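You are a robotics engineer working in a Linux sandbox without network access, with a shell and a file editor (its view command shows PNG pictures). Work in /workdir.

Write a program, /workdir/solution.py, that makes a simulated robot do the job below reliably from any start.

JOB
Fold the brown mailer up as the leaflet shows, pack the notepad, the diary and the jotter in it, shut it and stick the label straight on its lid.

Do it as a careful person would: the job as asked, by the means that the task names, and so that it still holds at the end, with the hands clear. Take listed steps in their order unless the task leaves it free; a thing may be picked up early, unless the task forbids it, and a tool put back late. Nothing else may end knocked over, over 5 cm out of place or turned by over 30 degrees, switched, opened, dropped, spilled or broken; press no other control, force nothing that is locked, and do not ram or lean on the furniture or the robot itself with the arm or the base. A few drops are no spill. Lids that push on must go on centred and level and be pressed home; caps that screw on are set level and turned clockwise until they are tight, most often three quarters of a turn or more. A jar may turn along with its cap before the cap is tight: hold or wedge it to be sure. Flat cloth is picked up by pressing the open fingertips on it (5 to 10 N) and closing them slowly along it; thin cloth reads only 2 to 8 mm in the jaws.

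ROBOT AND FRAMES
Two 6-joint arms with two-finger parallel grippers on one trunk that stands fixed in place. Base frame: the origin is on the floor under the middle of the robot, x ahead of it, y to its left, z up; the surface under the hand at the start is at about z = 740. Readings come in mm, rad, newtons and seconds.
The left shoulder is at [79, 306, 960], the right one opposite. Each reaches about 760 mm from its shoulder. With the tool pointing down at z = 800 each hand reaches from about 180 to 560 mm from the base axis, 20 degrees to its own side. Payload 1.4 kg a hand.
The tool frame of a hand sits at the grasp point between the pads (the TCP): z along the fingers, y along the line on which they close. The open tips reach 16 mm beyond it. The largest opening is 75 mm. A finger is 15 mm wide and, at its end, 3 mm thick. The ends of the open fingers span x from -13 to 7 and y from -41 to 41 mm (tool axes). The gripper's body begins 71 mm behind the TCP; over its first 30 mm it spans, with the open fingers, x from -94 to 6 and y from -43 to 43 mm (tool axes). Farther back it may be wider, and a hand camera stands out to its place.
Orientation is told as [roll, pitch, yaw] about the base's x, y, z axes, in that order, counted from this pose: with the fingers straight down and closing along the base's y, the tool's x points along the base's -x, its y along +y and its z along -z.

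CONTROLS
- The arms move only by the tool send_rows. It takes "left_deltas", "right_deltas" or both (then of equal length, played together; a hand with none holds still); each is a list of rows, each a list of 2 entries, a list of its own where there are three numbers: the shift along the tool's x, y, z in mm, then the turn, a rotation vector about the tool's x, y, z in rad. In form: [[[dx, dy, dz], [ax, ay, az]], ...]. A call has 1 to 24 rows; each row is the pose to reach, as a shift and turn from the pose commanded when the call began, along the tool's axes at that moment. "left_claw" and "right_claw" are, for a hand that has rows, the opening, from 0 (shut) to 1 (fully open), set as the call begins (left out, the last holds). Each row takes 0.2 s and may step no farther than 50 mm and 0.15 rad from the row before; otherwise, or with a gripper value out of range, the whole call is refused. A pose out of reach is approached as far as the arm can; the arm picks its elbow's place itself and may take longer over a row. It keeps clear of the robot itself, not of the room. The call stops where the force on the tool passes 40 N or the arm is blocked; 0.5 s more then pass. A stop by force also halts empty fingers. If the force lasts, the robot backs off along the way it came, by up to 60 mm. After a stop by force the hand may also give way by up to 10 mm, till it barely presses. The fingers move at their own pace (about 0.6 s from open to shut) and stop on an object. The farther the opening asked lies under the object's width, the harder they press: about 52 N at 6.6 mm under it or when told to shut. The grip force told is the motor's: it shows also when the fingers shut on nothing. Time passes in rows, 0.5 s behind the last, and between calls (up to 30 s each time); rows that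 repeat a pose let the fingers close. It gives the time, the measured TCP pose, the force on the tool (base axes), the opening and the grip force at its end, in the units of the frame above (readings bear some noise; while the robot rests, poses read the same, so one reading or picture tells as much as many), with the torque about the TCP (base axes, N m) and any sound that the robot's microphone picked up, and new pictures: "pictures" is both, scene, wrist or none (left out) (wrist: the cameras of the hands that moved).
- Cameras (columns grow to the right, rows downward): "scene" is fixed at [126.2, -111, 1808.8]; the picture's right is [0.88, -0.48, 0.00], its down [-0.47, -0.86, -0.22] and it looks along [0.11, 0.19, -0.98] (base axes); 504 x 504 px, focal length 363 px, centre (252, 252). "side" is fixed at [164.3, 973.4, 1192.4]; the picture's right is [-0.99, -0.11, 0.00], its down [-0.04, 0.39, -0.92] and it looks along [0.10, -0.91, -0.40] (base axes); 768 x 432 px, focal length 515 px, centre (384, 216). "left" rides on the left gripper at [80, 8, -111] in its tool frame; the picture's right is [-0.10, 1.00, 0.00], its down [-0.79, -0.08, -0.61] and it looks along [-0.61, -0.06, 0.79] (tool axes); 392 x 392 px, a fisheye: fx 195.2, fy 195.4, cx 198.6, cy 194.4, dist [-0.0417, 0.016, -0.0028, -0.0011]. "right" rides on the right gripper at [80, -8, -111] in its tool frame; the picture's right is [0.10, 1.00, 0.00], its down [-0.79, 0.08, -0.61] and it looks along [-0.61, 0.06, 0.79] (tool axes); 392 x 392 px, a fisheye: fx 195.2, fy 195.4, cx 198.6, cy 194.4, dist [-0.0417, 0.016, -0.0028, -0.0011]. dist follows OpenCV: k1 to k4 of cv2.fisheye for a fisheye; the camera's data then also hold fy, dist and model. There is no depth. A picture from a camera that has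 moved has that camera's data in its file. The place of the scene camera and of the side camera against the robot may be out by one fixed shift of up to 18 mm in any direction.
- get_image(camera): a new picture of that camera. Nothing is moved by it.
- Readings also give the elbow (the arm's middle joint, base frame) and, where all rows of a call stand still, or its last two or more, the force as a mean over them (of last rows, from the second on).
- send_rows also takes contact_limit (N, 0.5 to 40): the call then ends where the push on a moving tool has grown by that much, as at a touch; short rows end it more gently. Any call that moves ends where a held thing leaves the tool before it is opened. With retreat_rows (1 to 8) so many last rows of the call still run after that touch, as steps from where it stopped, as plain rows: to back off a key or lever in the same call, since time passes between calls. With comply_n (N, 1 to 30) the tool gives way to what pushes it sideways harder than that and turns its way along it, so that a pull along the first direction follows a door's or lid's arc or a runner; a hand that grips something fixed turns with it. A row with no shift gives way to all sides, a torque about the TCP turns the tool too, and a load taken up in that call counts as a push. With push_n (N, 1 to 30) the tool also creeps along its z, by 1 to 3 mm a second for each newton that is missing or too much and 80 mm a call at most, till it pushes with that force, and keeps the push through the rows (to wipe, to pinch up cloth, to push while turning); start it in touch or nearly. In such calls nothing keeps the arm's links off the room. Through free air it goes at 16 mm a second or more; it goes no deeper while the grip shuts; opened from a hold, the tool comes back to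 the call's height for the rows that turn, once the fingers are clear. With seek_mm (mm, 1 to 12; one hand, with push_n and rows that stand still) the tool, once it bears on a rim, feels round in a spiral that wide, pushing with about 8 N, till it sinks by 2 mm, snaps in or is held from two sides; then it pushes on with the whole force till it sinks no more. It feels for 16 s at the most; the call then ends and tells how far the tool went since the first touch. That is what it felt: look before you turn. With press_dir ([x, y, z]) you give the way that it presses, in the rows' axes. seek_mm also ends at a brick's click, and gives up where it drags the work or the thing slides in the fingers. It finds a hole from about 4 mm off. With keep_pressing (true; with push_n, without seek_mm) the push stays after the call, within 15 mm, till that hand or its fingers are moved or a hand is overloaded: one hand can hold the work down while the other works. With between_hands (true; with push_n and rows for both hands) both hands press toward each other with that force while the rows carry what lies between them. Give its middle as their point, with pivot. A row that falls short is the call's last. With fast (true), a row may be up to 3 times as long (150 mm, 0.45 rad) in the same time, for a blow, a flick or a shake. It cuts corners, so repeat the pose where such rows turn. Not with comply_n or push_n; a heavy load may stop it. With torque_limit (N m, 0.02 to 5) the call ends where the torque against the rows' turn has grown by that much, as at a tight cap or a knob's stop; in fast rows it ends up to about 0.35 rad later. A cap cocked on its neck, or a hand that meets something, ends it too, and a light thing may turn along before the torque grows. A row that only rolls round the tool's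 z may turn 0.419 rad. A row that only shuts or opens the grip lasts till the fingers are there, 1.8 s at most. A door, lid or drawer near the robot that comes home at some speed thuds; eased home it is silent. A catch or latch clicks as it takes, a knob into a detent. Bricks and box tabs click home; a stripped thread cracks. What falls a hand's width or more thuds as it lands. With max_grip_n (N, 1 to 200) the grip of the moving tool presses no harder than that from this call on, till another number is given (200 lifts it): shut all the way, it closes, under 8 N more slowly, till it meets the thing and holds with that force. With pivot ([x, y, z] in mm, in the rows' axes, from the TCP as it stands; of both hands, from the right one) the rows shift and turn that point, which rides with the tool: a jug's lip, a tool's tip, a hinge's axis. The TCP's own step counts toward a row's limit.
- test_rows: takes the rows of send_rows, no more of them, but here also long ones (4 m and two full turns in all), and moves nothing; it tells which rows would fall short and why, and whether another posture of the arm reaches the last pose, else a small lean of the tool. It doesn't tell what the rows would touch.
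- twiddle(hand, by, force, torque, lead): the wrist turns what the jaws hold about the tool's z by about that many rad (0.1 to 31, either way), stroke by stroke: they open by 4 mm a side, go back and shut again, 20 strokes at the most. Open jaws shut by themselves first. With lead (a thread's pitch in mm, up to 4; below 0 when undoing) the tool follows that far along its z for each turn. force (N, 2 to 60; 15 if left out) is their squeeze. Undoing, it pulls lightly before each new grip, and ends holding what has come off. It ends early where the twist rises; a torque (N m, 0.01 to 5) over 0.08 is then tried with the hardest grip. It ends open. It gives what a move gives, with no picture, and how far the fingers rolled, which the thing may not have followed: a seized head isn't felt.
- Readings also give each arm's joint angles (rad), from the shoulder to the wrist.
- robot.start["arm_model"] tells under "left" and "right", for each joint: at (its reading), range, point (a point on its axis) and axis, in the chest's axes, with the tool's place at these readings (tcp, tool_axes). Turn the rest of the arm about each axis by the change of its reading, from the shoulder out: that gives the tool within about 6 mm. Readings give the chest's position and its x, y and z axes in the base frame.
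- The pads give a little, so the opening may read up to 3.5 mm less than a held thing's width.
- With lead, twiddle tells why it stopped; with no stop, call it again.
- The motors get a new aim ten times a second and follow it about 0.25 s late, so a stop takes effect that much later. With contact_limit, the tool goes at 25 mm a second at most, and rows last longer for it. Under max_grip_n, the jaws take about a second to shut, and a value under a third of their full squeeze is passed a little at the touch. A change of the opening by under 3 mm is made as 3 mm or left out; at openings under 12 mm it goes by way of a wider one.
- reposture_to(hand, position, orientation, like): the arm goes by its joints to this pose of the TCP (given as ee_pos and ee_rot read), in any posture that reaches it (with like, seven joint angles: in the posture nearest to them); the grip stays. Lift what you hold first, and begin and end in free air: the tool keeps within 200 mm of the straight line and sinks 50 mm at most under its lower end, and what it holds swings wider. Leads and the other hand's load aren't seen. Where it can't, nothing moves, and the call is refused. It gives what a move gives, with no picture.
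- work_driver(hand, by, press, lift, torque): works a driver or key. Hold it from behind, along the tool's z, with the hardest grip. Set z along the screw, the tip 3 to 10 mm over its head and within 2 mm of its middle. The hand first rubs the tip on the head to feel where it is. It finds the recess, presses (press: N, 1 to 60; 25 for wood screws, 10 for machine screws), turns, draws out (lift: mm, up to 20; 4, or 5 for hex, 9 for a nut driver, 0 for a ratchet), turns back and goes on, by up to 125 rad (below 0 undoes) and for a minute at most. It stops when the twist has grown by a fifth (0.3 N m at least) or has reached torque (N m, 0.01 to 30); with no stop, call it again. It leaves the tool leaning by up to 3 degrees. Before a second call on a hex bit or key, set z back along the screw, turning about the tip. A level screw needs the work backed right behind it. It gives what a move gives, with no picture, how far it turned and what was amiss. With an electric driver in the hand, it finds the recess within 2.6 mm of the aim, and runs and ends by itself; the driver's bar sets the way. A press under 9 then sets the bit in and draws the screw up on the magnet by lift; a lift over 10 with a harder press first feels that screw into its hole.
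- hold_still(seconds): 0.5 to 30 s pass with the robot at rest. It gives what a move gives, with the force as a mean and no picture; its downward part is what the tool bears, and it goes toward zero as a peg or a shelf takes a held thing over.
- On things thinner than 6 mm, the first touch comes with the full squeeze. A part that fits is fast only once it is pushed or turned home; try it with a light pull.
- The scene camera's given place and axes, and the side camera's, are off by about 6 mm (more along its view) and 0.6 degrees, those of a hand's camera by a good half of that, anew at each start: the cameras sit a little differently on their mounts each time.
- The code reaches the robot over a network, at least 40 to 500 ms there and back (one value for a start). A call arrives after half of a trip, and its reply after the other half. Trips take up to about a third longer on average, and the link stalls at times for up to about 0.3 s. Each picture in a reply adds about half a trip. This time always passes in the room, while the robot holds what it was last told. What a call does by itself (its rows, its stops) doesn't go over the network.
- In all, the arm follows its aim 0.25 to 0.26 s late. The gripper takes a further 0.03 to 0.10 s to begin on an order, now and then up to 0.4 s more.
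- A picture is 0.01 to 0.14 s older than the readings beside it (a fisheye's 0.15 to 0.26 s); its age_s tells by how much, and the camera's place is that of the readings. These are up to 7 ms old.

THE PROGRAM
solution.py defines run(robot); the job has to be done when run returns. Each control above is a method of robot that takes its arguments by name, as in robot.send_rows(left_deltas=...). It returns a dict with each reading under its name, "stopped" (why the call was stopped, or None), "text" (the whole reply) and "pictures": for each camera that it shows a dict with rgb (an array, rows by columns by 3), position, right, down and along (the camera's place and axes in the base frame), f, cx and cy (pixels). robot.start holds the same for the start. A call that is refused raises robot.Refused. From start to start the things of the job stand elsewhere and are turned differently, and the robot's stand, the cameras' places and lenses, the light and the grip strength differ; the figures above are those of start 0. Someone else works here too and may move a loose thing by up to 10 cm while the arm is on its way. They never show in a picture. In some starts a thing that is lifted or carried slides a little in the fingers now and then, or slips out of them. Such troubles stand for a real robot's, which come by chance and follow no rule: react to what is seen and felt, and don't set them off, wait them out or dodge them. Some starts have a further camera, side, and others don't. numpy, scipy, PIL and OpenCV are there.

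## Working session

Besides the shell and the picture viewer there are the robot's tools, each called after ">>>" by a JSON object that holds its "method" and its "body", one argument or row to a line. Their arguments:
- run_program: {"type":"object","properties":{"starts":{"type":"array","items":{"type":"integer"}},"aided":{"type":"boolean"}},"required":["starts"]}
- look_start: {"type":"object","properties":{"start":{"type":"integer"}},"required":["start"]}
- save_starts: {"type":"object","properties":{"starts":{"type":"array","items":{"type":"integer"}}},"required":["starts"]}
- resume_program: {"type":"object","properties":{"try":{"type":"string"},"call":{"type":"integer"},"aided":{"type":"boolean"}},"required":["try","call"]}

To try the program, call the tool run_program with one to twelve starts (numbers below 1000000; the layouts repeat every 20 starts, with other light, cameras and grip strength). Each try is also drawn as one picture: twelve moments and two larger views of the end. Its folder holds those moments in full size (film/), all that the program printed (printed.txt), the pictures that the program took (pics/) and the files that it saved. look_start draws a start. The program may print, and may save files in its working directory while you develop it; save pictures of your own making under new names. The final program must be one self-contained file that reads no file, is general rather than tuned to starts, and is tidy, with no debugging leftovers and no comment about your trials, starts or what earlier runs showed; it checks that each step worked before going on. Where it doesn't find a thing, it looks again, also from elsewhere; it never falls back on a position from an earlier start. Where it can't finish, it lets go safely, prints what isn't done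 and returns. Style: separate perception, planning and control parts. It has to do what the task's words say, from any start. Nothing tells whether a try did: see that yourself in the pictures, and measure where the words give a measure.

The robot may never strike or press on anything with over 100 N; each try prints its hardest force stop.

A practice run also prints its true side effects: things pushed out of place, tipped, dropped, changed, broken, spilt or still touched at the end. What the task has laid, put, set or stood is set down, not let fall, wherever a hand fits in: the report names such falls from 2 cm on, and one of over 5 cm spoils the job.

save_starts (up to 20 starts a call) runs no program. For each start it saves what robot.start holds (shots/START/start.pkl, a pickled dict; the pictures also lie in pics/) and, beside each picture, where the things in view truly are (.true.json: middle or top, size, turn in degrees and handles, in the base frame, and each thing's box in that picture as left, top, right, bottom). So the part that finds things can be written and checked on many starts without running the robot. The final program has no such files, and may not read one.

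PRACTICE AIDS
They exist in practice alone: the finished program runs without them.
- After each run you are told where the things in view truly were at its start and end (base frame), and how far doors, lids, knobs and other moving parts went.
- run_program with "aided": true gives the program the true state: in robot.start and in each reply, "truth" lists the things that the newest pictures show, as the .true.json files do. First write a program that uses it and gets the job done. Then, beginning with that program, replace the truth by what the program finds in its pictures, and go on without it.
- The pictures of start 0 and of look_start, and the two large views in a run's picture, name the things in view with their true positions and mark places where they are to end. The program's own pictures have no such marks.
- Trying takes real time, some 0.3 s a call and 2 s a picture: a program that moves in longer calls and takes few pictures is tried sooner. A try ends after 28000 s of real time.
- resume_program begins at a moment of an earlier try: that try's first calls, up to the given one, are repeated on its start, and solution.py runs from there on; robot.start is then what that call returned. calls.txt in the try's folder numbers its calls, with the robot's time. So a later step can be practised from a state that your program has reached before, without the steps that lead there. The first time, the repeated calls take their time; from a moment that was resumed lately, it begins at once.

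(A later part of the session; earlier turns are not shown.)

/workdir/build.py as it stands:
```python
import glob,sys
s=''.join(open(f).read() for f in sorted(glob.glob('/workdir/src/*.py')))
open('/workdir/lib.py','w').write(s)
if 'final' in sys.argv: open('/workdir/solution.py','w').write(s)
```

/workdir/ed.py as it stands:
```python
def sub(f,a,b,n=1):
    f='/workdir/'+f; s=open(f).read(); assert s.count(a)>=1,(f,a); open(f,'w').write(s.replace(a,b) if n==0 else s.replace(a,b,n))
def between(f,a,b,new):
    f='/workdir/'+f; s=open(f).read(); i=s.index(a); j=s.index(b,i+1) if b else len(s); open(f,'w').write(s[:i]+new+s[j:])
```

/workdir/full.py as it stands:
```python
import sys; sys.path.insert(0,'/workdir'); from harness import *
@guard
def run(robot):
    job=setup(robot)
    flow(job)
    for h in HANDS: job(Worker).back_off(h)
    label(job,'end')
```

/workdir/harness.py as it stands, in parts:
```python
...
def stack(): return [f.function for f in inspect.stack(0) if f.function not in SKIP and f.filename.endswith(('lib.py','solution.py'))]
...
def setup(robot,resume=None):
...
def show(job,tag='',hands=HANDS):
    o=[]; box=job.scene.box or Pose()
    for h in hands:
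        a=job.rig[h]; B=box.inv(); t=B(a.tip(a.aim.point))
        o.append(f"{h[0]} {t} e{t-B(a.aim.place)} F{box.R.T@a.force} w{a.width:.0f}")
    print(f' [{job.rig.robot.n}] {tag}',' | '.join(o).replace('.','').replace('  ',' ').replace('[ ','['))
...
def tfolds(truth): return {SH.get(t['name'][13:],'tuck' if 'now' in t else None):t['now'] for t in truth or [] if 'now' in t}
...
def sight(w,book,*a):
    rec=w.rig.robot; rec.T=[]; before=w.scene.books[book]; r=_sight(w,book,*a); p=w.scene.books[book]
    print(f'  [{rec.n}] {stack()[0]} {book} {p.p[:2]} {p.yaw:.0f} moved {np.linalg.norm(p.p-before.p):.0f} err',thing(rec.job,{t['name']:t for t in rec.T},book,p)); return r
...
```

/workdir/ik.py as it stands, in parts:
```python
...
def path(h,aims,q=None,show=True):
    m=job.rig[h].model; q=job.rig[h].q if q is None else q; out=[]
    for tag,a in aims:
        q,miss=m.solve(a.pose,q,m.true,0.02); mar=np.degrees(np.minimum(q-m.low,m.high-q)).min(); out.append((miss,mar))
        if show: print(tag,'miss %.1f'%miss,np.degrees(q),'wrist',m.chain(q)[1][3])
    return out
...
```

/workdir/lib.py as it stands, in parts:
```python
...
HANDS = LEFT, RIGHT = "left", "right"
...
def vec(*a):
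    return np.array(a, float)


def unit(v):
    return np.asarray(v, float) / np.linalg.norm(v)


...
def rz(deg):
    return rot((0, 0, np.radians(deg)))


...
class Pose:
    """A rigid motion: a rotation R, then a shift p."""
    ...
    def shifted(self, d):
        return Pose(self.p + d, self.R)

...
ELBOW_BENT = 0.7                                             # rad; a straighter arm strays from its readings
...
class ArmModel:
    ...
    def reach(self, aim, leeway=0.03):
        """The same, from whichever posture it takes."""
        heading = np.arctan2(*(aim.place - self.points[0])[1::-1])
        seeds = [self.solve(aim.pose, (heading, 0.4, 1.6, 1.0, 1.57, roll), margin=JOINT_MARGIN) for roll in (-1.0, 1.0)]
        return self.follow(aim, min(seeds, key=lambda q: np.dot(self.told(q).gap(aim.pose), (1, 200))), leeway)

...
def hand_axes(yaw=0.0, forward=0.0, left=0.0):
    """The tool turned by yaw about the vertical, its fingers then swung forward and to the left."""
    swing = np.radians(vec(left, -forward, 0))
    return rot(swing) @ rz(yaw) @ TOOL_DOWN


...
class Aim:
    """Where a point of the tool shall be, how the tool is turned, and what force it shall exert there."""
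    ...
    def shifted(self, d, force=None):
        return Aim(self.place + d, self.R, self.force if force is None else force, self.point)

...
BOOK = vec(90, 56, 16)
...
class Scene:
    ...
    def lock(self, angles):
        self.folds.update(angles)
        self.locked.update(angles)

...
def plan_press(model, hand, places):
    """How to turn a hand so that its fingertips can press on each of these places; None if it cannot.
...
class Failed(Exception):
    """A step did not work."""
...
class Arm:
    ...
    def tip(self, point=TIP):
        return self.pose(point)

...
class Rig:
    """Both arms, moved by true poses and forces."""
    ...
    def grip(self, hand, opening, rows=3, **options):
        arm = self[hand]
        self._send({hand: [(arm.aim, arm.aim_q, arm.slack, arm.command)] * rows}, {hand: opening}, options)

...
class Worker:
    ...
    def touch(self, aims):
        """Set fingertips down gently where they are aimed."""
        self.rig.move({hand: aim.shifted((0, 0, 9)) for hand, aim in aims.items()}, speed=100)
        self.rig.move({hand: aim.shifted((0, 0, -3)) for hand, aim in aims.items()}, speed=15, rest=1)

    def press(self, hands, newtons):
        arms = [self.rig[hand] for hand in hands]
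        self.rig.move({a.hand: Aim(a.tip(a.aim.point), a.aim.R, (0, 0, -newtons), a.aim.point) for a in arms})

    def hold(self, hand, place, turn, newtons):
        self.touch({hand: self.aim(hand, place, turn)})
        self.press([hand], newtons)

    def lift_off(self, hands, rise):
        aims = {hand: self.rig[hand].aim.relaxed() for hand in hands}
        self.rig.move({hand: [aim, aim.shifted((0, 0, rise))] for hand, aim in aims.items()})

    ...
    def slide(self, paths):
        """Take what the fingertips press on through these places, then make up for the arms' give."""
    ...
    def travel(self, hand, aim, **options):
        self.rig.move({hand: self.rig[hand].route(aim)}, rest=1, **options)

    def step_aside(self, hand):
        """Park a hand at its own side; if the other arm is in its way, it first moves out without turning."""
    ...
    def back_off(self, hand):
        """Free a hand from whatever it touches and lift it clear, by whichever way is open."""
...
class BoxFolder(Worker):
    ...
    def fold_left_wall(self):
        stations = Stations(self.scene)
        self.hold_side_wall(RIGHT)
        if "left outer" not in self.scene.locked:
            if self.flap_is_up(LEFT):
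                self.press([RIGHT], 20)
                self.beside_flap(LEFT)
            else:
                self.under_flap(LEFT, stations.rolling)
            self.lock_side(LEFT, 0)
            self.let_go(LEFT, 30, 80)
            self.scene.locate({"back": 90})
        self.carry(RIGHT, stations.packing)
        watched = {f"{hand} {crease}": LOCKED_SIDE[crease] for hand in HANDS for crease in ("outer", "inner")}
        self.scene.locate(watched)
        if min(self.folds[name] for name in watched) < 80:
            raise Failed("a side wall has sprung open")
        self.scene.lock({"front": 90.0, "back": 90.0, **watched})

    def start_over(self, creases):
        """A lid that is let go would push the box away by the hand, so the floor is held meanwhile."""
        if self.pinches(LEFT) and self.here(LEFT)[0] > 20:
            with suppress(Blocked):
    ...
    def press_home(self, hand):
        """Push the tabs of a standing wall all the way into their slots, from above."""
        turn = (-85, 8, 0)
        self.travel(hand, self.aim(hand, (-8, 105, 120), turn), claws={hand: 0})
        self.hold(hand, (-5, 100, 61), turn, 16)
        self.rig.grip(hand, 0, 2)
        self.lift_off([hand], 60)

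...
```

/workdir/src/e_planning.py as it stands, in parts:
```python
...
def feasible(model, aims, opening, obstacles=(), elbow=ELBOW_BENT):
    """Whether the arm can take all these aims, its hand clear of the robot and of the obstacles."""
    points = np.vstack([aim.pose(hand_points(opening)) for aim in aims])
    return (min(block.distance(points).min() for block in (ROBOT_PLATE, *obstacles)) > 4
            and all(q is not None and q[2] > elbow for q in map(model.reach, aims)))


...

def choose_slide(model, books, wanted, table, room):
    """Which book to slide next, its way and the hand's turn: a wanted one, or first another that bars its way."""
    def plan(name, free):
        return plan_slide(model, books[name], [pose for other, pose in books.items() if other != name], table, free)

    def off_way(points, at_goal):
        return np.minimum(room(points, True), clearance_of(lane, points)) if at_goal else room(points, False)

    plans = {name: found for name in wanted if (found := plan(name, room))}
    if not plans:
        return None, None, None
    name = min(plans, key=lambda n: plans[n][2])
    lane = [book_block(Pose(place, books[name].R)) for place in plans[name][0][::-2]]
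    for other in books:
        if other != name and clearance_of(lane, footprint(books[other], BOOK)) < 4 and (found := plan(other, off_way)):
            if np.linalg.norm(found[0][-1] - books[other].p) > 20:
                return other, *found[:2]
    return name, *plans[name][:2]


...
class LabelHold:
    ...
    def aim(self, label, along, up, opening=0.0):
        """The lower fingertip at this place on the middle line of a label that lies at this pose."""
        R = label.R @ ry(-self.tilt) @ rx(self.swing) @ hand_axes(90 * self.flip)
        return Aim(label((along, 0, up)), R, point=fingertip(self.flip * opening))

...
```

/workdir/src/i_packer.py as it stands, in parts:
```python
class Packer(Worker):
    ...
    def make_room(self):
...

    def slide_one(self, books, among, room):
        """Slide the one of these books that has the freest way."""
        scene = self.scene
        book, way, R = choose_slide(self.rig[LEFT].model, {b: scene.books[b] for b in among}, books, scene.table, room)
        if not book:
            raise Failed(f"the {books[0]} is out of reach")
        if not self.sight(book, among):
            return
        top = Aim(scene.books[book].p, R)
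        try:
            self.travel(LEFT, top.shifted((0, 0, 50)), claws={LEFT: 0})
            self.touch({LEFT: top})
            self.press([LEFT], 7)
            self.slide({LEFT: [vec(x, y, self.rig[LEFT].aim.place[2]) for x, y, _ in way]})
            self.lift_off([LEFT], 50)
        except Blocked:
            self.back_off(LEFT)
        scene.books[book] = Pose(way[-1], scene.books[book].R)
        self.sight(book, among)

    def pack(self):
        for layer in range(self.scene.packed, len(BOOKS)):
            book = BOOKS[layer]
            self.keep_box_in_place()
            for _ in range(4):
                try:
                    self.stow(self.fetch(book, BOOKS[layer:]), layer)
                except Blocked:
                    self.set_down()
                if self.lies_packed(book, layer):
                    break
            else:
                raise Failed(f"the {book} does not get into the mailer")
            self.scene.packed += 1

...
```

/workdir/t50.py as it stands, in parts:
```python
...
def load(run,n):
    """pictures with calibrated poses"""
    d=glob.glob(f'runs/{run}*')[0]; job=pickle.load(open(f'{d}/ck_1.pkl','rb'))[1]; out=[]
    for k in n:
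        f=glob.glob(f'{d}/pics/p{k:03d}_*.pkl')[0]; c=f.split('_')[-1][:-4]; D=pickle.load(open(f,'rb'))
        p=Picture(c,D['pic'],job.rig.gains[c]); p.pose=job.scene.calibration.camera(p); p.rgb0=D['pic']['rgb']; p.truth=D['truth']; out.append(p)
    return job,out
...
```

```bash
cd /workdir && ./lg 171 | cut -c1-220
```

```text
#### 171_start277
resumed at 318 off 0.4
 [322] before (367,10,-1)
 ALL back=89.1 front=90.6 Lbe=89.5 Lfe=89.5 Li=97.8 Lo=89.6 Lt=81.4 Lw=4.4 lid=-0.8 Rt=75.4 tuck=0.0
 [323] travel l [-4 110 106] e[-1 -2 4] F[2 -0 -1] w30 | r [-6 -105 120] e[2 0 0] F[1 1 0] w0
 [326] travel (367,10,-1)
 [327] touch l [-5 110 106] e[-1 -2 4] F[2 -0 -1] w30 | r [-5 -101 71] e[-0 -1 1] F[-0 -1 2] w0
 [330] touch (367,10,-1)
 [331] touch l [-5 110 106] e[-1 -2 4] F[3 -0 -1] w30 | r [-5 -100 60] e[-0 -0 2] F[1 -0 5] w0
 [334] touch (367,10,-1)
 [335] press l [-5 110 106] e[-1 -2 4] F[2 -1 -1] w30 | r [-6 -100 59] e[-1 0 -2] F[4 3 14] w0
 [338] press (367,10,-1)
 [339] press_home l [-5 110 106] e[-1 -2 4] F[2 0 -0] w30 | r [-6 -101 59] e[-1 -0 -2] F[2 3 14] w0
 [342] press_home (367,10,-1)
 [343] lift_off l [-5 110 106] e[-1 -2 4] F[2 -0 -0] w30 | r [-3 -101 120] e[2 -0 -1] F[-1 1 -2] w0
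 [346] lift_off (367,10,-1)
 [351] right (367,10,-1)
 ALL back=89.3 front=90.6 Lfe=89.5 Li=97.8 Lo=89.6 Lt=81.4 Lw=4.4 lid=-0.7 Rt=75.4 tuck=0.0
 [352] travel l [-8 105 118] e[0 -0 -2] F[-3 2 -1] w0 | r [-39 -342 201] e[0 -1 1] F[1 1 -1] w0
 [355] travel (368,9,-2)
 [356] touch l [-7 99 67] e[-2 -1 -3] F[-2 1 2] w0 | r [-39 -342 202] e[1 -1 2] F[-0 1 -2] w0
 [359] touch (368,10,-2)
 [360] touch l [-7 100 62] e[-2 -0 4] F[-1 0 5] w0 | r [-39 -342 202] e[0 -1 2] F[1 0 -2] w0
 [363] touch (368,10,-2)
 [364] press l [-9 98 60] e[-2 -1 -2] F[2 -1 15] w0 | r [-39 -342 202] e[0 -1 2] F[1 1 -1] w0
 [367] press (368,9,-2) Li=94 Lt=86
 [368] press_home l [-9 99 60] e[-2 -1 -2] F[2 -0 14] w0 | r [-39 -342 202] e[0 -1 2] F[1 1 -2] w0
 [371] press_home (368,9,-2)
 [372] lift_off l [-7 98 122] e[-0 -1 -0] F[-0 1 -2] w0 | r [-39 -342 202] e[1 -1 2] F[1 0 -1] w0
 [375] lift_off (368,10,-2)
 [379] both (368,10,-2)
 ALL back=89.4 front=90.6 Li=93.1 Lo=89.5 Lt=86.2 Lw=4.4 lid=-0.8 Ri=103.6 Rt=75.4 tuck=0.0
END
```

```bash
cd /workdir && ls runs/171_start277/pics | head -80 | tr '\n' ' '; python3 - <<'E'
import cv2,glob,numpy as np
fs=sorted(glob.glob('/workdir/runs/171_start277/pics/p33[0-9]*right.png'))+sorted(glob.glob('/workdir/runs/171_start277/pics/p36[0-9]*left.png'))
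print(fs)
ims=[cv2.resize(cv2.imread(f)[110:250,130:270],None,fx=3.5,fy=3.5,interpolation=cv2.INTER_CUBIC) for f in (fs[0],fs[1],fs[2],fs[3],fs[4])]
ims=[np.clip(i*1.6,0,255).astype('uint8') for i in ims]
cv2.imwrite('/workdir/v/a.png',np.vstack([np.hstack(ims[:3]),np.hstack(ims[3:]+[0*ims[0]])]))
E
```

```text
358_right.json 358_right.png 359_scene.json 359_scene.png 360_side.json 360_side.png 361_right.json 361_right.png 362_left.json 362_left.png 364_scene.json 364_scene.png 365_right.json 365_right.png 366_left.json 366_left.png 368_scene.json 368_scene.png 369_right.json 369_right.png 370_left.json 370_left.png 372_scene.json 372_scene.png 373_right.json 373_right.png 374_left.json 374_left.png 376_scene.json 376_scene.png 377_right.json 377_right.png 378_left.json 378_left.png 380_scene.json 380_scene.png 381_right.json 381_right.png 382_left.json 382_left.png 384_scene.json 384_scene.png 385_right.json 385_right.png 386_left.json 386_left.png 388_scene.json 388_scene.png 389_side.json 389_side.png 390_right.json 390_right.png 391_left.json 391_left.png 393_scene.json 393_scene.png 394_right.json 394_right.png 395_left.json 395_left.png 397_scene.json 397_scene.png 398_right.json 398_right.png 399_left.json 399_left.png 401_scene.json 401_scene.png 402_right.json 402_right.png 403_left.json 403_left.png 405_scene.json 405_scene.png 406_right.json 406_right.png 407_left.json 407_left.png 409_scene.json 409_scene.png ['/workdir/runs/171_start277/pics/p333_touch_right.png', '/workdir/runs/171_start277/pics/p337_press_right.png', '/workdir/runs/171_start277/pics/p363_touch_left.png', '/workdir/runs/171_start277/pics/p367_press_left.png']Traceback (most recent call last):
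  File "<stdin>", line 4, in <module>
IndexError: list index out of range
```

View /workdir/v/a.png

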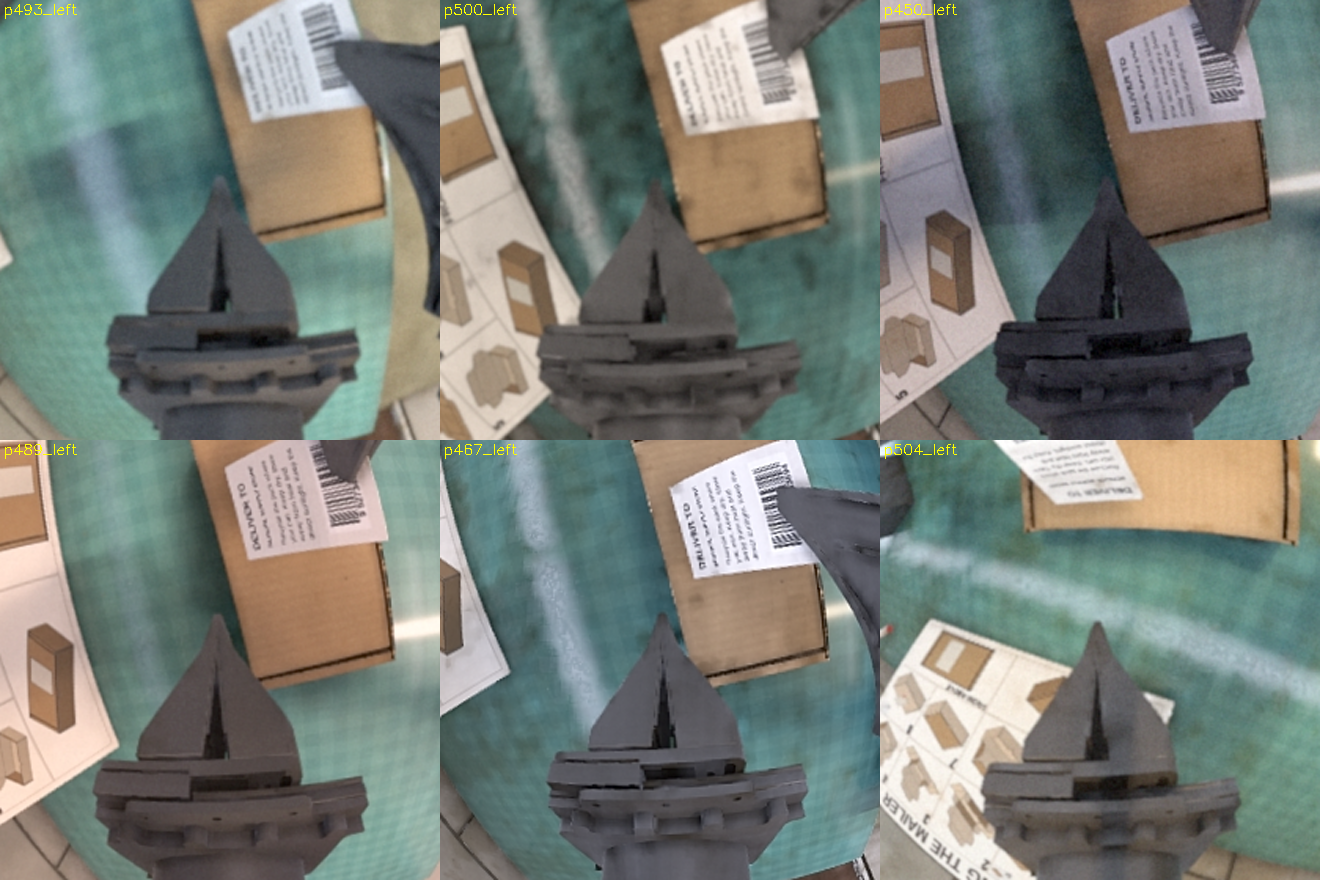

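```bash
cd /workdir && python3 - <<'E'
import cv2,glob,numpy as np
fs=sorted(glob.glob('/workdir/runs/171_start277/pics/p33[0-9]*right.png'))+sorted(glob.glob('/workdir/runs/171_start277/pics/p36[0-9]*left.png'))
ims=[cv2.resize(cv2.imread(f)[110:250,130:270],None,fx=3,fy=3,interpolation=cv2.INTER_CUBIC) for f in (fs[1],fs[3])]
ims=[np.clip(i*1.6,0,255).astype('uint8') for i in ims]
cv2.imwrite('/workdir/v/a.png',np.hstack(ims))
E
cat > solution.py <<'E'
import sys; sys.path.insert(0,'/workdir'); from harness import *
@guard
def run(robot):
    job=setup(robot,('169_start277','8'))
    w=job(BoxFolder); rig=job.rig
    def st(tag):
        show(job,tag,[RIGHT]); rig.robot.T=[]; rig.robot.get_image(camera='right'); f=tfolds(rig.robot.T); print('      ',{ab(n):a for n,a in f.items() if n.startswith('right')})
    turn=(-85,8,0)
    w.travel(RIGHT, w.aim(RIGHT, (-8, 105, 120), turn), claws={RIGHT: 0})
    for v,forces in ((100,(22,)),(97,(16,22,27))):
        w.touch({RIGHT:w.aim(RIGHT,(-5,v,61),turn)})
        for n in forces:
            w.press([RIGHT],n); rig.grip(RIGHT,0,2); st(f'v{v} F{n}')
        w.lift_off([RIGHT],25); st('off')
E
```

```text
(no output)
```

View /workdir/v/a.png

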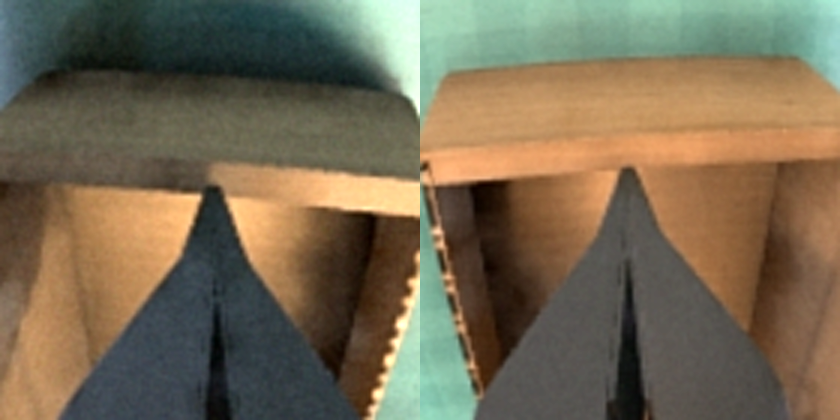

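>>> {"method": "resume_program", "body": {
  "try": "169_start277",
  "call": 318,
  "aided": true
}}

```text
start 277: the program ran to its end; ended at 535 s after 21 calls; force stops 0; side effects: none; picture: runs/172_start277/film.png
truly, at the start (base frame, mm): brown mailer middle [413.0, 83.0, 741.0], turned -108.0 degrees; notepad middle [314.0, 399.0, 748.0], turned 102.0 degrees; brown mailer inside top [416.0, 82.0, 743.0], turned -108.0 degrees; diary middle [488.0, 427.0, 748.0], turned 89.0 degrees; jotter middle [627.0, 350.0, 748.0], turned -63.0 degrees; label middle [421.0, -219.0, 815.0], turned -97.0 degrees; brown mailer right front ear middle [290.0, -15.0, 741.0], turned to -0.0 degrees (shut 90.0, open 0.0); brown mailer right outer wall middle [370.0, -47.0, 741.0], turned to 0.0 degrees (shut 90.0, open 0.0); brown mailer right wall top middle [361.0, -78.0, 741.0], turned to 0.0 degrees (shut 90.0, open 0.0); brown mailer right inner wall middle [351.0, -108.0, 741.0], turned to 0.0 degrees (shut 90.0, open 0.0); brown mailer left front ear middle [370.0, 235.0, 741.0], turned to -0.0 degrees (shut 90.0, open 0.0); brown mailer front wall middle [329.0, 110.0, 741.0], turned to 0.0 degrees (shut 90.0, open 0.0); brown mailer right back ear middle [455.0, -68.0, 741.0], turned to 0.0 degrees (shut 90.0, open 0.0); brown mailer left inner wall middle [474.0, 275.0, 741.0], turned to 0.0 degrees (shut 90.0, open 0.0); brown mailer left wall top middle [465.0, 245.0, 741.0], turned to 0.0 degrees (shut 90.0, open 0.0); brown mailer left outer wall middle [455.0, 214.0, 741.0], turned to 0.0 degrees (shut 90.0, open 0.0)
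truly, at the end (base frame, mm): brown mailer middle [373.0, 11.0, 741.0], turned -91.0 degrees; notepad middle [312.0, 429.0, 748.0], turned 103.0 degrees; brown mailer inside top [377.0, 11.0, 743.0], turned -91.0 degrees; diary middle [488.0, 427.0, 748.0], turned 89.0 degrees; jotter middle [469.0, 567.0, 748.0], turned -62.0 degrees; label middle [421.0, -219.0, 815.0], turned -97.0 degrees; brown mailer right wall top middle [370.0, -94.0, 799.0], turned to 93.5 degrees (shut 90.0, open 0.0); brown mailer left wall top middle [375.0, 116.0, 800.0], turned to 81.4 degrees (shut 90.0, open 0.0); brown mailer right inner wall middle [370.0, -91.0, 771.0], turned to 85.8 degrees (shut 90.0, open 0.0); brown mailer right outer wall middle [370.0, -98.0, 771.0], turned to 89.5 degrees (shut 90.0, open 0.0); brown mailer left lid wing middle [434.0, 128.0, 858.0], turned to 4.4 degrees (shut 90.0, open 0.0); brown mailer right lid wing middle [431.0, -109.0, 858.0], turned to -1.3 degrees (shut 90.0, open 0.0); brown mailer left inner wall middle [375.0, 112.0, 772.0], turned to 97.8 degrees (shut 90.0, open 0.0); brown mailer left outer wall middle [375.0, 119.0, 771.0], turned to 89.6 degrees (shut 90.0, open 0.0); brown mailer left front ear middle [342.0, 117.0, 769.0], turned to 89.5 degrees (shut 90.0, open 0.0); brown mailer lid middle [433.0, 10.0, 857.0], turned to -0.7 degrees (shut 90.0, open 0.0)
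truly, parts that move: brown mailer right front ear turns from 90 (shut) to 0 (open) degrees: -0 at the start, -0 to -0 on the way, -0 at the end; brown mailer right outer wall turns from 90 (shut) to 0 (open) degrees: 0 at the start, 0 to 89.7 on the way, 89.5 at the end; brown mailer right wall top turns from 90 (shut) to 0 (open) degrees: 0 at the start, 0 to 94.9 on the way, 93.5 at the end; brown mailer right inner wall turns from 90 (shut) to 0 (open) degrees: 0 at the start, 0 to 103.6 on the way, 85.8 at the end; brown mailer left front ear turns from 90 (shut) to 0 (open) degrees: -0 at the start, -0 to 89.5 on the way, 89.5 at the end; brown mailer front wall turns from 90 (shut) to 0 (open) degrees: 0 at the start, 0 to 90.6 on the way, 90.6 at the end; brown mailer right back ear turns from 90 (shut) to 0 (open) degrees: 0 at the start, 0 to 0 on the way, 0 at the end; brown mailer left inner wall turns from 90 (shut) to 0 (open) degrees: 0 at the start, 0 to 97.8 on the way, 97.8 at the end
```

```bash
cd /workdir && ./lg 172 | cut -c1-220
```

```text
#### 172_start277
resumed at 318 off 0.4
 [323] v100 F22 r [-6 -102 57] e[-1 -1 -3] F[-0 1 18] w0
 {'Rt': 81.4, 'Ri': 97.8, 'Ro': 89.6, 'Rw': -1.3}
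 [325] off r [-4 -100 84] e[1 0 -1] F[1 -1 -4] w0
 {'Rt': 84.2, 'Ri': 95.0, 'Ro': 89.5, 'Rw': -1.3}
 [330] v97 F16 r [-7 -98 55] e[-2 -0 -4] F[2 2 14] w0
 {'Rt': 86.7, 'Ri': 93.4, 'Ro': 89.6, 'Rw': -1.3}
 [333] v97 F22 r [-8 -98 53] e[-1 -0 -2] F[-0 1 21] w0
 {'Rt': 94.9, 'Ri': 85.6, 'Ro': 89.6, 'Rw': -1.3}
 [336] v97 F27 r [-10 -100 50] e[-2 -2 -3] F[1 1 28] w0
 {'Rt': 94.9, 'Ri': 85.5, 'Ro': 89.6, 'Rw': -1.3}
 [338] off r [-9 -99 74] e[-1 -2 -4] F[-1 -0 -2] w0
 {'Rt': 93.5, 'Ri': 85.8, 'Ro': 89.5, 'Rw': -1.3}
END
```

```bash
cd /workdir && python3 - <<'E'
from ed import *
f='src/h_folder.py'
sub(f,"self.hold(hand, (-5, 100, 61), turn, 16)","self.hold(hand, (-5, 101, 61), turn, 23)")
sub(f,'''        self.scene.lock({"front": 90.0, "back": 90.0, **watched})
''','''        self.scene.lock({"front": 90.0, "back": 90.0, **watched})
        for hand in HANDS:
            self.press_home(hand)
            self.step_aside(hand)
''')
E
python3 build.py; cat > t81.py <<'E'
from harness import *
n,job=pickle.load(open('runs/169_start237/ck/72.pkl','rb'))
m=job.rig[LEFT].model
print(m.points[0], BOOK, ELBOW_BENT)
for x in (600,640,660,680,700,720,740,760,780,800):
    o=[]
    for lean in (25,33,45,55,65):
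        q=[m.reach(Aim((x,327,z),hand_axes(0,lean,0))) for z in (745,790)]
        o.append(None if any(a is None for a in q) else round(float(np.degrees(min(a[2] for a in q)))))
    R=plan_press(m,LEFT,[vec(x,327,756)])
    print(x,o, None if R is None else round(np.degrees(np.arccos(-R[2,2]))))
E
python3 t81.py; grep -n -B2 -A22 "class FreeTable" lib.py; grep -n -A32 "^def find_book" lib.py
```

```text
[ 60.  300.  919.1] [90. 56. 16.] 0.7
600 [65, 81, 99, 111, 118] 26
640 [40, 64, 86, 98, 106] 26
660 [16, 52, 78, 92, 100] 33
680 [None, 36, 69, 84, 93] 33
700 [None, None, 59, 76, 86] 45
720 [None, None, 46, 67, 79] 45
740 [None, None, 20, 57, 70] None
760 [None, None, None, 42, 60] None
780 [None, None, None, 16, 47] None
800 [None, None, None, None, 26] None
811-
812-
813:class FreeTable:
814-    """How far each place is from the table's edge and from anything but the blank and the books."""
815-
816-    STEP = 4.0
817-
818-    def __init__(self, pictures, outlines):
819-        grid = table_grid(self.STEP)
820-        self.origin = grid[0, 0, :2]
821-        free = (sum(p.at(p.table, grid) * (steepness(p, grid) > 0.3) for p in pictures) > 0.9).astype(np.uint8)
822-        for outline in outlines:
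823-            cv2.fillPoly(free, [self._cells(outline)[:, ::-1].astype(np.int32)], 1)
824-        free = cv2.morphologyEx(np.pad(free, 4), cv2.MORPH_CLOSE, np.ones((7, 7), np.uint8))
825-        self.distance = self.STEP * (ndimage.distance_transform_edt(free) - ndimage.distance_transform_edt(1 - free))[4:-4, 4:-4]
826-
827-    def _cells(self, points):
828-        return np.round((points[..., :2] - self.origin) / self.STEP).astype(int)
829-
830-    def room(self, points):
831-        cells = np.clip(self._cells(points), 0, np.array(self.distance.shape) - 1)
832-        return self.distance[cells[..., 0], cells[..., 1]]
833-
834-    def backdrop(self, picture):
835-        """Where a picture has the free table behind it; elsewhere, brown need not be card."""
715:def find_book(pictures, book):
716-    """The pose of the top face of a book lying on the table, x along it; None unless enough of it is seen."""
717-    step, lettering, fringe, votes = 2.0, np.ones((9, 9), np.uint8), np.ones((3, 3), np.uint8), []
718-    grid = table_grid(step, (120, 780), (-250, 720), TABLE_Z + BOOK[2])
719-    for p in pictures:
720-        own = cv2.morphologyEx(cover(p, book).astype(np.uint8), cv2.MORPH_OPEN, fringe) > 0
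721-        glare = np.interp(np.divide(*whiteness(p)), (1.15, 1.6), (0, 1))
722-        bare = (p.table & (p.yellow < 0.2 - 0.12 * glare) | p.card) & ~own
723-        clear = [p.at(bare, grid - (0, 0, depth)) for depth in (0, BOOK[2] - 3)]
724-        clear = np.maximum(*(cv2.morphologyEx(layer, cv2.MORPH_OPEN, lettering) for layer in clear))
725-        weight = steepness(p, grid) ** 6 * p.at(np.minimum(np.interp(p.light, (140, 190), (1, 0.15)), 1 - 0.7 * glare), grid)
726-        votes.append((p.at(own, grid) - 2 * clear).clip(-1, 1) * weight)
727-    evidence = sum(votes) / (sum(map(np.abs, votes)) + 0.03)
728-    points, normals = outline_samples(rectangle(BOOK), step)
729-
730-    def placed(x):
731-        return Pose((x[0], x[1], grid[0, 0, 2]), rz(x[2]))
732-
733-    def ring(x, gaps):
734-        cells = (laid(placed(x), points + np.reshape(gaps, (-1, 1, 1)) * normals) - grid[0, 0]) / step
735-        return Picture.sample(evidence, cells[..., 1::-1]).mean(0)
736-
737-    def blur(x):
738-        return (ring(x, (2, 4, 7)) - ring(x, (-2, -4, -7, -12))).mean()
739-
740-    def fitted(seed):
741-        shifts = range(-24, 25, 8)
742-        x = min((vec(seed[0] + a, seed[1] + b, yaw) for a in shifts for b in shifts for yaw in range(0, 180, 15)), key=blur)
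743-        return minimize(blur, x, method="Nelder-Mead", options={"initial_simplex": x + 4 * np.eye(4, 3), "xatol": 0.1}).x
744-
745-    def plausible(x):
746-        sides = np.array([[ring(x, (5, 9))[normals[:, axis] * sign > 0.9].mean() for sign in (1, -1)] for axis in (0, 1)])
747-        return sides.min(1).max() < -0.4 and sides.max() < 0.2 and ring(x, (-5, -12, -20)).mean() > 0.35
```

```bash
cd /workdir && python3 - <<'E'
from ed import *
f='src/i_packer.py'
between(f,'    def slide_one(self, books, among, room):','    def pack(self):','''    def slide_one(self, books, among, room):
        """Slide the one of these books that has the freest way; one that lies far out is first raked nearer."""
        scene, model = self.scene, self.rig[LEFT].model
        for book in books:
            if rake := plan_rake(model, scene.books[book]):
                return self.slide_book(book, among, *rake)
        book, way, R = choose_slide(model, {b: scene.books[b] for b in among}, books, scene.table, room)
        if not book:
            raise Failed(f"the {books[0]} is out of reach")
        self.slide_book(book, among, way, R)

    def slide_book(self, book, among, way, R, offset=np.zeros(3)):
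        """Take a book along a way by the fingertips, which press on it this far from the middle of its top."""
        books = self.scene.books
        if not self.sight(book, among):
            return
        top = Aim(books[book].p + offset, R)
        try:
            self.travel(LEFT, top.shifted((0, 0, 50)), claws={LEFT: 0})
            self.touch({LEFT: top})
            self.press([LEFT], 7)
            self.slide({LEFT: [vec(x, y, self.rig[LEFT].aim.place[2]) for x, y, _ in way + offset]})
            self.lift_off([LEFT], 50)
        except Blocked:
            self.back_off(LEFT)
        books[book] = Pose(way[-1], books[book].R)
        self.sight(book, among)

''')
f='src/e_planning.py'
sub(f,'''def choose_slide(model''','''def plan_rake(model, book):
    """For a book so far out that the fingers would lie too flat to grip its top: they are laid over its far edge.

    Gives the book's way toward the shoulder, the hand's turn and the fingertips' place from the book's middle.
    """
    out = (book.p - model.points[0]) * (1, 1, 0)
    distance, out = np.linalg.norm(out), unit(out)
    if distance > 615:
        offset = (12 + 0.5 / np.max(np.abs(book.R.T @ out) / BOOK)) * out - (0, 0, 3)
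        way = book.p - np.outer(np.linspace(0, distance - 560, 4)[1:], out)
        for lean in (45, 50, 55, 60):
            R = rz(np.degrees(np.arctan2(out[1], out[0]))) @ hand_axes(90, lean)
            if feasible(model, [Aim(book.p + offset + (0, 0, z), R) for z in (0, 50)], 0, elbow=0.5):
                return way, R, offset
    return None


def choose_slide(model''')
E
python3 build.py; cat > t81.py <<'E'
from harness import *
n,job=pickle.load(open('runs/169_start237/ck/72.pkl','rb'))
m=job.rig[LEFT].model
for x,y in ((660,330),(680,330),(711,327),(730,330),(750,330),(660,500),(620,580),(700,150)):
  for yaw in (0,127):
    r=plan_rake(m,Pose((x,y,756),rz(yaw)))
    print(x,y,yaw,r and (r[0][-1].round(),round(np.degrees(np.arccos(-r[1][2,2]))),r[2].round(), m.reach(Aim(r[0][-1]+r[2],r[1])) is not None))
E
python3 t81.py
cat > solution.py <<'E'
import sys; sys.path.insert(0,'/workdir'); from harness import *
@guard
def run(robot):
    job=setup(robot,('169_start237',72))
    w=job(Packer); w.scene.books['jotter']=Pose((711,327,756),rz(127))
    _s=Rig._send
    def snd(rig,*a,**k):
        try: _s(rig,*a,**k)
        finally:
            a_=rig[LEFT]; print('  ',rig.robot.n,stack()[1:3],'tip',a_.tip(),'aim',a_.aim.place,'F',a_.force,'q',np.degrees(a_.q))
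    Rig._send=snd
    w.make_room()
E
```

```text
660 330 0 None
660 330 127 None
680 330 0 (array([619., 327., 756.]), 45, array([57.,  3., -3.]), True)
680 330 127 (array([619., 327., 756.]), 45, array([46.,  2., -3.]), True)
711 327 0 (array([620., 323., 756.]), 45, array([57.,  2., -3.]), True)
711 327 127 (array([620., 323., 756.]), 45, array([46.,  2., -3.]), True)
730 330 0 (array([619., 325., 756.]), 55, array([57.,  3., -3.]), True)
730 330 127 (array([619., 325., 756.]), 50, array([46.,  2., -3.]), True)
750 330 0 None
750 330 127 (array([619., 324., 756.]), 60, array([46.,  2., -3.]), True)
660 500 0 (array([591., 477., 756.]), 45, array([56., 19., -3.]), True)
660 500 127 (array([591., 477., 756.]), 45, array([39., 13., -3.]), True)
620 580 0 (array([561., 550., 756.]), 45, array([56., 28., -3.]), True)
620 580 127 (array([561., 550., 756.]), 45, array([36., 18., -3.]), True)
700 150 0 (array([605., 172., 756.]), 50, array([ 57., -13.,  -3.]), True)
700 150 127 (array([605., 172., 756.]), 50, array([ 54., -13.,  -3.]), True)
```

>>> {"method": "resume_program", "body": {
  "try": "169_start237",
  "call": 72,
  "aided": true
}}

```text
start 237: the program ran to its end; ended at 184 s after 28 calls; force stops 0; side effects: none; picture: runs/173_start237/film.png
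truly, at the start (base frame, mm): brown mailer middle [413.0, 83.0, 741.0], turned -108.0 degrees; notepad middle [314.0, 399.0, 748.0], turned 102.0 degrees; brown mailer inside top [416.0, 82.0, 743.0], turned -108.0 degrees; diary middle [488.0, 427.0, 748.0], turned 89.0 degrees; jotter middle [627.0, 350.0, 748.0], turned -63.0 degrees; label middle [421.0, -219.0, 815.0], turned -97.0 degrees; brown mailer right front ear middle [290.0, -15.0, 741.0], turned to -0.0 degrees (shut 90.0, open 0.0); brown mailer left front ear middle [370.0, 235.0, 741.0], turned to -0.0 degrees (shut 90.0, open 0.0); brown mailer right outer wall middle [370.0, -47.0, 741.0], turned to 0.0 degrees (shut 90.0, open 0.0); brown mailer right wall top middle [361.0, -78.0, 741.0], turned to 0.0 degrees (shut 90.0, open 0.0); brown mailer right inner wall middle [351.0, -108.0, 741.0], turned to 0.0 degrees (shut 90.0, open 0.0); brown mailer front wall middle [329.0, 110.0, 741.0], turned to 0.0 degrees (shut 90.0, open 0.0); brown mailer left outer wall middle [455.0, 214.0, 741.0], turned to 0.0 degrees (shut 90.0, open 0.0); brown mailer left wall top middle [465.0, 245.0, 741.0], turned to 0.0 degrees (shut 90.0, open 0.0); brown mailer right back ear middle [455.0, -68.0, 741.0], turned to 0.0 degrees (shut 90.0, open 0.0); brown mailer left inner wall middle [474.0, 275.0, 741.0], turned to 0.0 degrees (shut 90.0, open 0.0)
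truly, at the end (base frame, mm): brown mailer middle [413.0, 83.0, 741.0], turned -108.0 degrees; notepad middle [313.0, 429.0, 748.0], turned 103.0 degrees; brown mailer inside top [416.0, 82.0, 743.0], turned -108.0 degrees; diary middle [488.0, 427.0, 748.0], turned 89.0 degrees; jotter middle [472.0, 567.0, 748.0], turned -54.0 degrees; label middle [421.0, -219.0, 815.0], turned -97.0 degrees; label feeder middle [459.0, -223.0, 777.0], turned -97.0 degrees; brown mailer right inner wall middle [351.0, -108.0, 741.0], turned to 0.0 degrees (shut 90.0, open 0.0); brown mailer right back ear middle [455.0, -68.0, 741.0], turned to 0.0 degrees (shut 90.0, open 0.0); brown mailer right lid wing middle [544.0, -83.0, 741.0], turned to 0.0 degrees (shut 90.0, open 0.0); brown mailer right wall top middle [361.0, -78.0, 741.0], turned to 0.0 degrees (shut 90.0, open 0.0); brown mailer left inner wall middle [474.0, 275.0, 741.0], turned to 0.0 degrees (shut 90.0, open 0.0); brown mailer right outer wall middle [370.0, -47.0, 741.0], turned to 0.0 degrees (shut 90.0, open 0.0); brown mailer left wall top middle [465.0, 245.0, 741.0], turned to 0.0 degrees (shut 90.0, open 0.0); brown mailer left front ear middle [370.0, 235.0, 741.0], turned to -0.0 degrees (shut 90.0, open 0.0); brown mailer left outer wall middle [455.0, 214.0, 741.0], turned to 0.0 degrees (shut 90.0, open 0.0)
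truly, parts that move: brown mailer right front ear turns from 90 (shut) to 0 (open) degrees: -0 at the start, -0 to -0 on the way, -0 at the end; brown mailer left front ear turns from 90 (shut) to 0 (open) degrees: -0 at the start, -0 to -0 on the way, -0 at the end; brown mailer right outer wall turns from 90 (shut) to 0 (open) degrees: 0 at the start, 0 to 0 on the way, 0 at the end; brown mailer right wall top turns from 90 (shut) to 0 (open) degrees: 0 at the start, 0 to 0 on the way, 0 at the end; brown mailer right inner wall turns from 90 (shut) to 0 (open) degrees: 0 at the start, 0 to 0 on the way, 0 at the end; brown mailer front wall turns from 90 (shut) to 0 (open) degrees: 0 at the start, 0 to 0 on the way, 0 at the end; brown mailer left outer wall turns from 90 (shut) to 0 (open) degrees: 0 at the start, 0 to 0 on the way, 0 at the end; brown mailer left wall top turns from 90 (shut) to 0 (open) degrees: 0 at the start, 0 to 0 on the way, 0 at the end
```

```bash
cd /workdir && ./lg 173 | cut -c1-220
```

```text
#### 173_start237
resumed at 72 off 0.3
 73 ['travel', 'look_at'] tip [590. 322. 879.] aim [590. 322. 881.] F [-5. 0. 0.] q [-3. 35. 84. 22. 90. -0.]
 [75] slide_book jotter [711. 327.] 127 moved 0 err 2,-1,0
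 76 ['travel', 'slide_book'] tip [754. 328. 802.] aim [757. 329. 803.] F [-10. -1. 1.] q [-7. 73. 43. 18. 86. 87.]
 77 ['touch', 'slide_book'] tip [755. 329. 760.] aim [757. 329. 762.] F [ 5. 0. -0.] q [-7. 78. 43. 13. 87. 87.]
 78 ['touch', 'slide_book'] tip [758. 328. 753.] aim [757. 329. 750.] F [-9. -1. 3.] q [-7. 79. 42. 12. 87. 87.]
 79 ['press', 'slide_book'] tip [756. 330. 748.] aim [758. 328. 753.] F [7. 2. 5.] q [-7. 80. 42. 13. 87. 87.]
 80 ['slide', 'slide_book'] tip [663. 325. 749.] aim [666. 325. 753.] F [ 5. -0. 5.] q [ -8. 58. 89. -12. 86. 86.]
 81 ['slide', 'slide_book'] tip [665. 324. 752.] aim [663. 325. 749.] F [ 1. -1. -2.] q [ -8. 58. 89. -13. 86. 86.]
 82 ['lift_off', 'slide_book'] tip [663. 324. 801.] aim [663. 325. 799.] F [ 2. 0. -2.] q [-8. 50. 89. -5. 86. 86.]
 83 ['travel', 'look_at'] tip [588. 323. 878.] aim [590. 322. 881.] F [ 3. 1. -2.] q [-3. 35. 84. 22. 90. -0.]
 [85] slide_book jotter [619. 324.] 125 moved 1 err 0,0,-1
 86 ['travel', 'look_at'] tip [588. 323. 879.] aim [590. 323. 881.] F [ 1. 0. -1.] q [-3. 35. 84. 22. 90. -0.]
 [88] slide_book jotter [619. 324.] 125 moved 0 err 0,0,-0
 89 ['travel', 'slide_book'] tip [619. 323. 809.] aim [619. 324. 806.] F [-9. -2. -0.] q [-6. 60. 52. 42. 80. -3.]
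 90 ['touch', 'slide_book'] tip [618. 324. 766.] aim [619. 324. 765.] F [-2. -1. 3.] q [-6. 63. 55. 36. 80. -3.]
 91 ['touch', 'slide_book'] tip [619. 324. 759.] aim [619. 324. 753.] F [-1. -1. 4.] q [-6. 64. 56. 35. 80. -4.]
 92 ['press', 'slide_book'] tip [618. 324. 758.] aim [619. 324. 759.] F [8. 0. 6.] q [-6. 63. 57. 35. 80. -4.]
 94 ['slide', 'slide_book'] tip [466. 561. 757.] aim [464. 564. 759.] F [5. 1. 5.] q [-38. 52. 78. 34. 68. -35.]
 95 ['slide', 'slide_book'] tip [464. 564. 758.] aim [462. 567. 759.] F [-0. -4. 5.] q [-39. 52. 78. 34. 68. -36.]
 96 ['slide', 'slide_book'] tip [467. 560. 760.] aim [464. 564. 758.] F [ 4. 5. -0.] q [-38. 51. 79. 33. 68. -35.]
 97 ['lift_off', 'slide_book'] tip [464. 560. 806.] aim [464. 564. 808.] F [-0. -0. -2.] q [-38. 47. 75. 42. 68. -35.]
 98 ['travel', 'look_at'] tip [464. 565. 881.] aim [464. 564. 881.] F [5. 4. 1.] q [-33. 32. 84. 34. 91. -0.]
 [100] slide_book jotter [467. 562.] 125 moved 4 err 0,-3,-1
END
```

```bash
cd /workdir && cp full.py solution.py && cat ov && cat dryall
```

```text
#!/bin/bash
for d in /workdir/runs/$1_*; do echo "## $(basename $d)"; grep -E 'BLOCKED|EXC|label|rect|hold |stopped|== done|Trying|left way|False|moved [0-9]{2}' $d/log.txt | sed -E 's/ +$//; s/  +/ /g; s/np.float64//; s/array//g' | cut -c1-170 | head -${2:-22}; done
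#!/bin/bash
cd /workdir; python3 dry.py 0 1 2 3 4 5 6 7 8 9 > o1 2>&1 &
python3 dry.py 10 11 12 13 14 15 16 17 18 19 > o2 2>&1; wait; cat o1 o2 | sed -E 's/\[[0-9]+ calls.*//'
```

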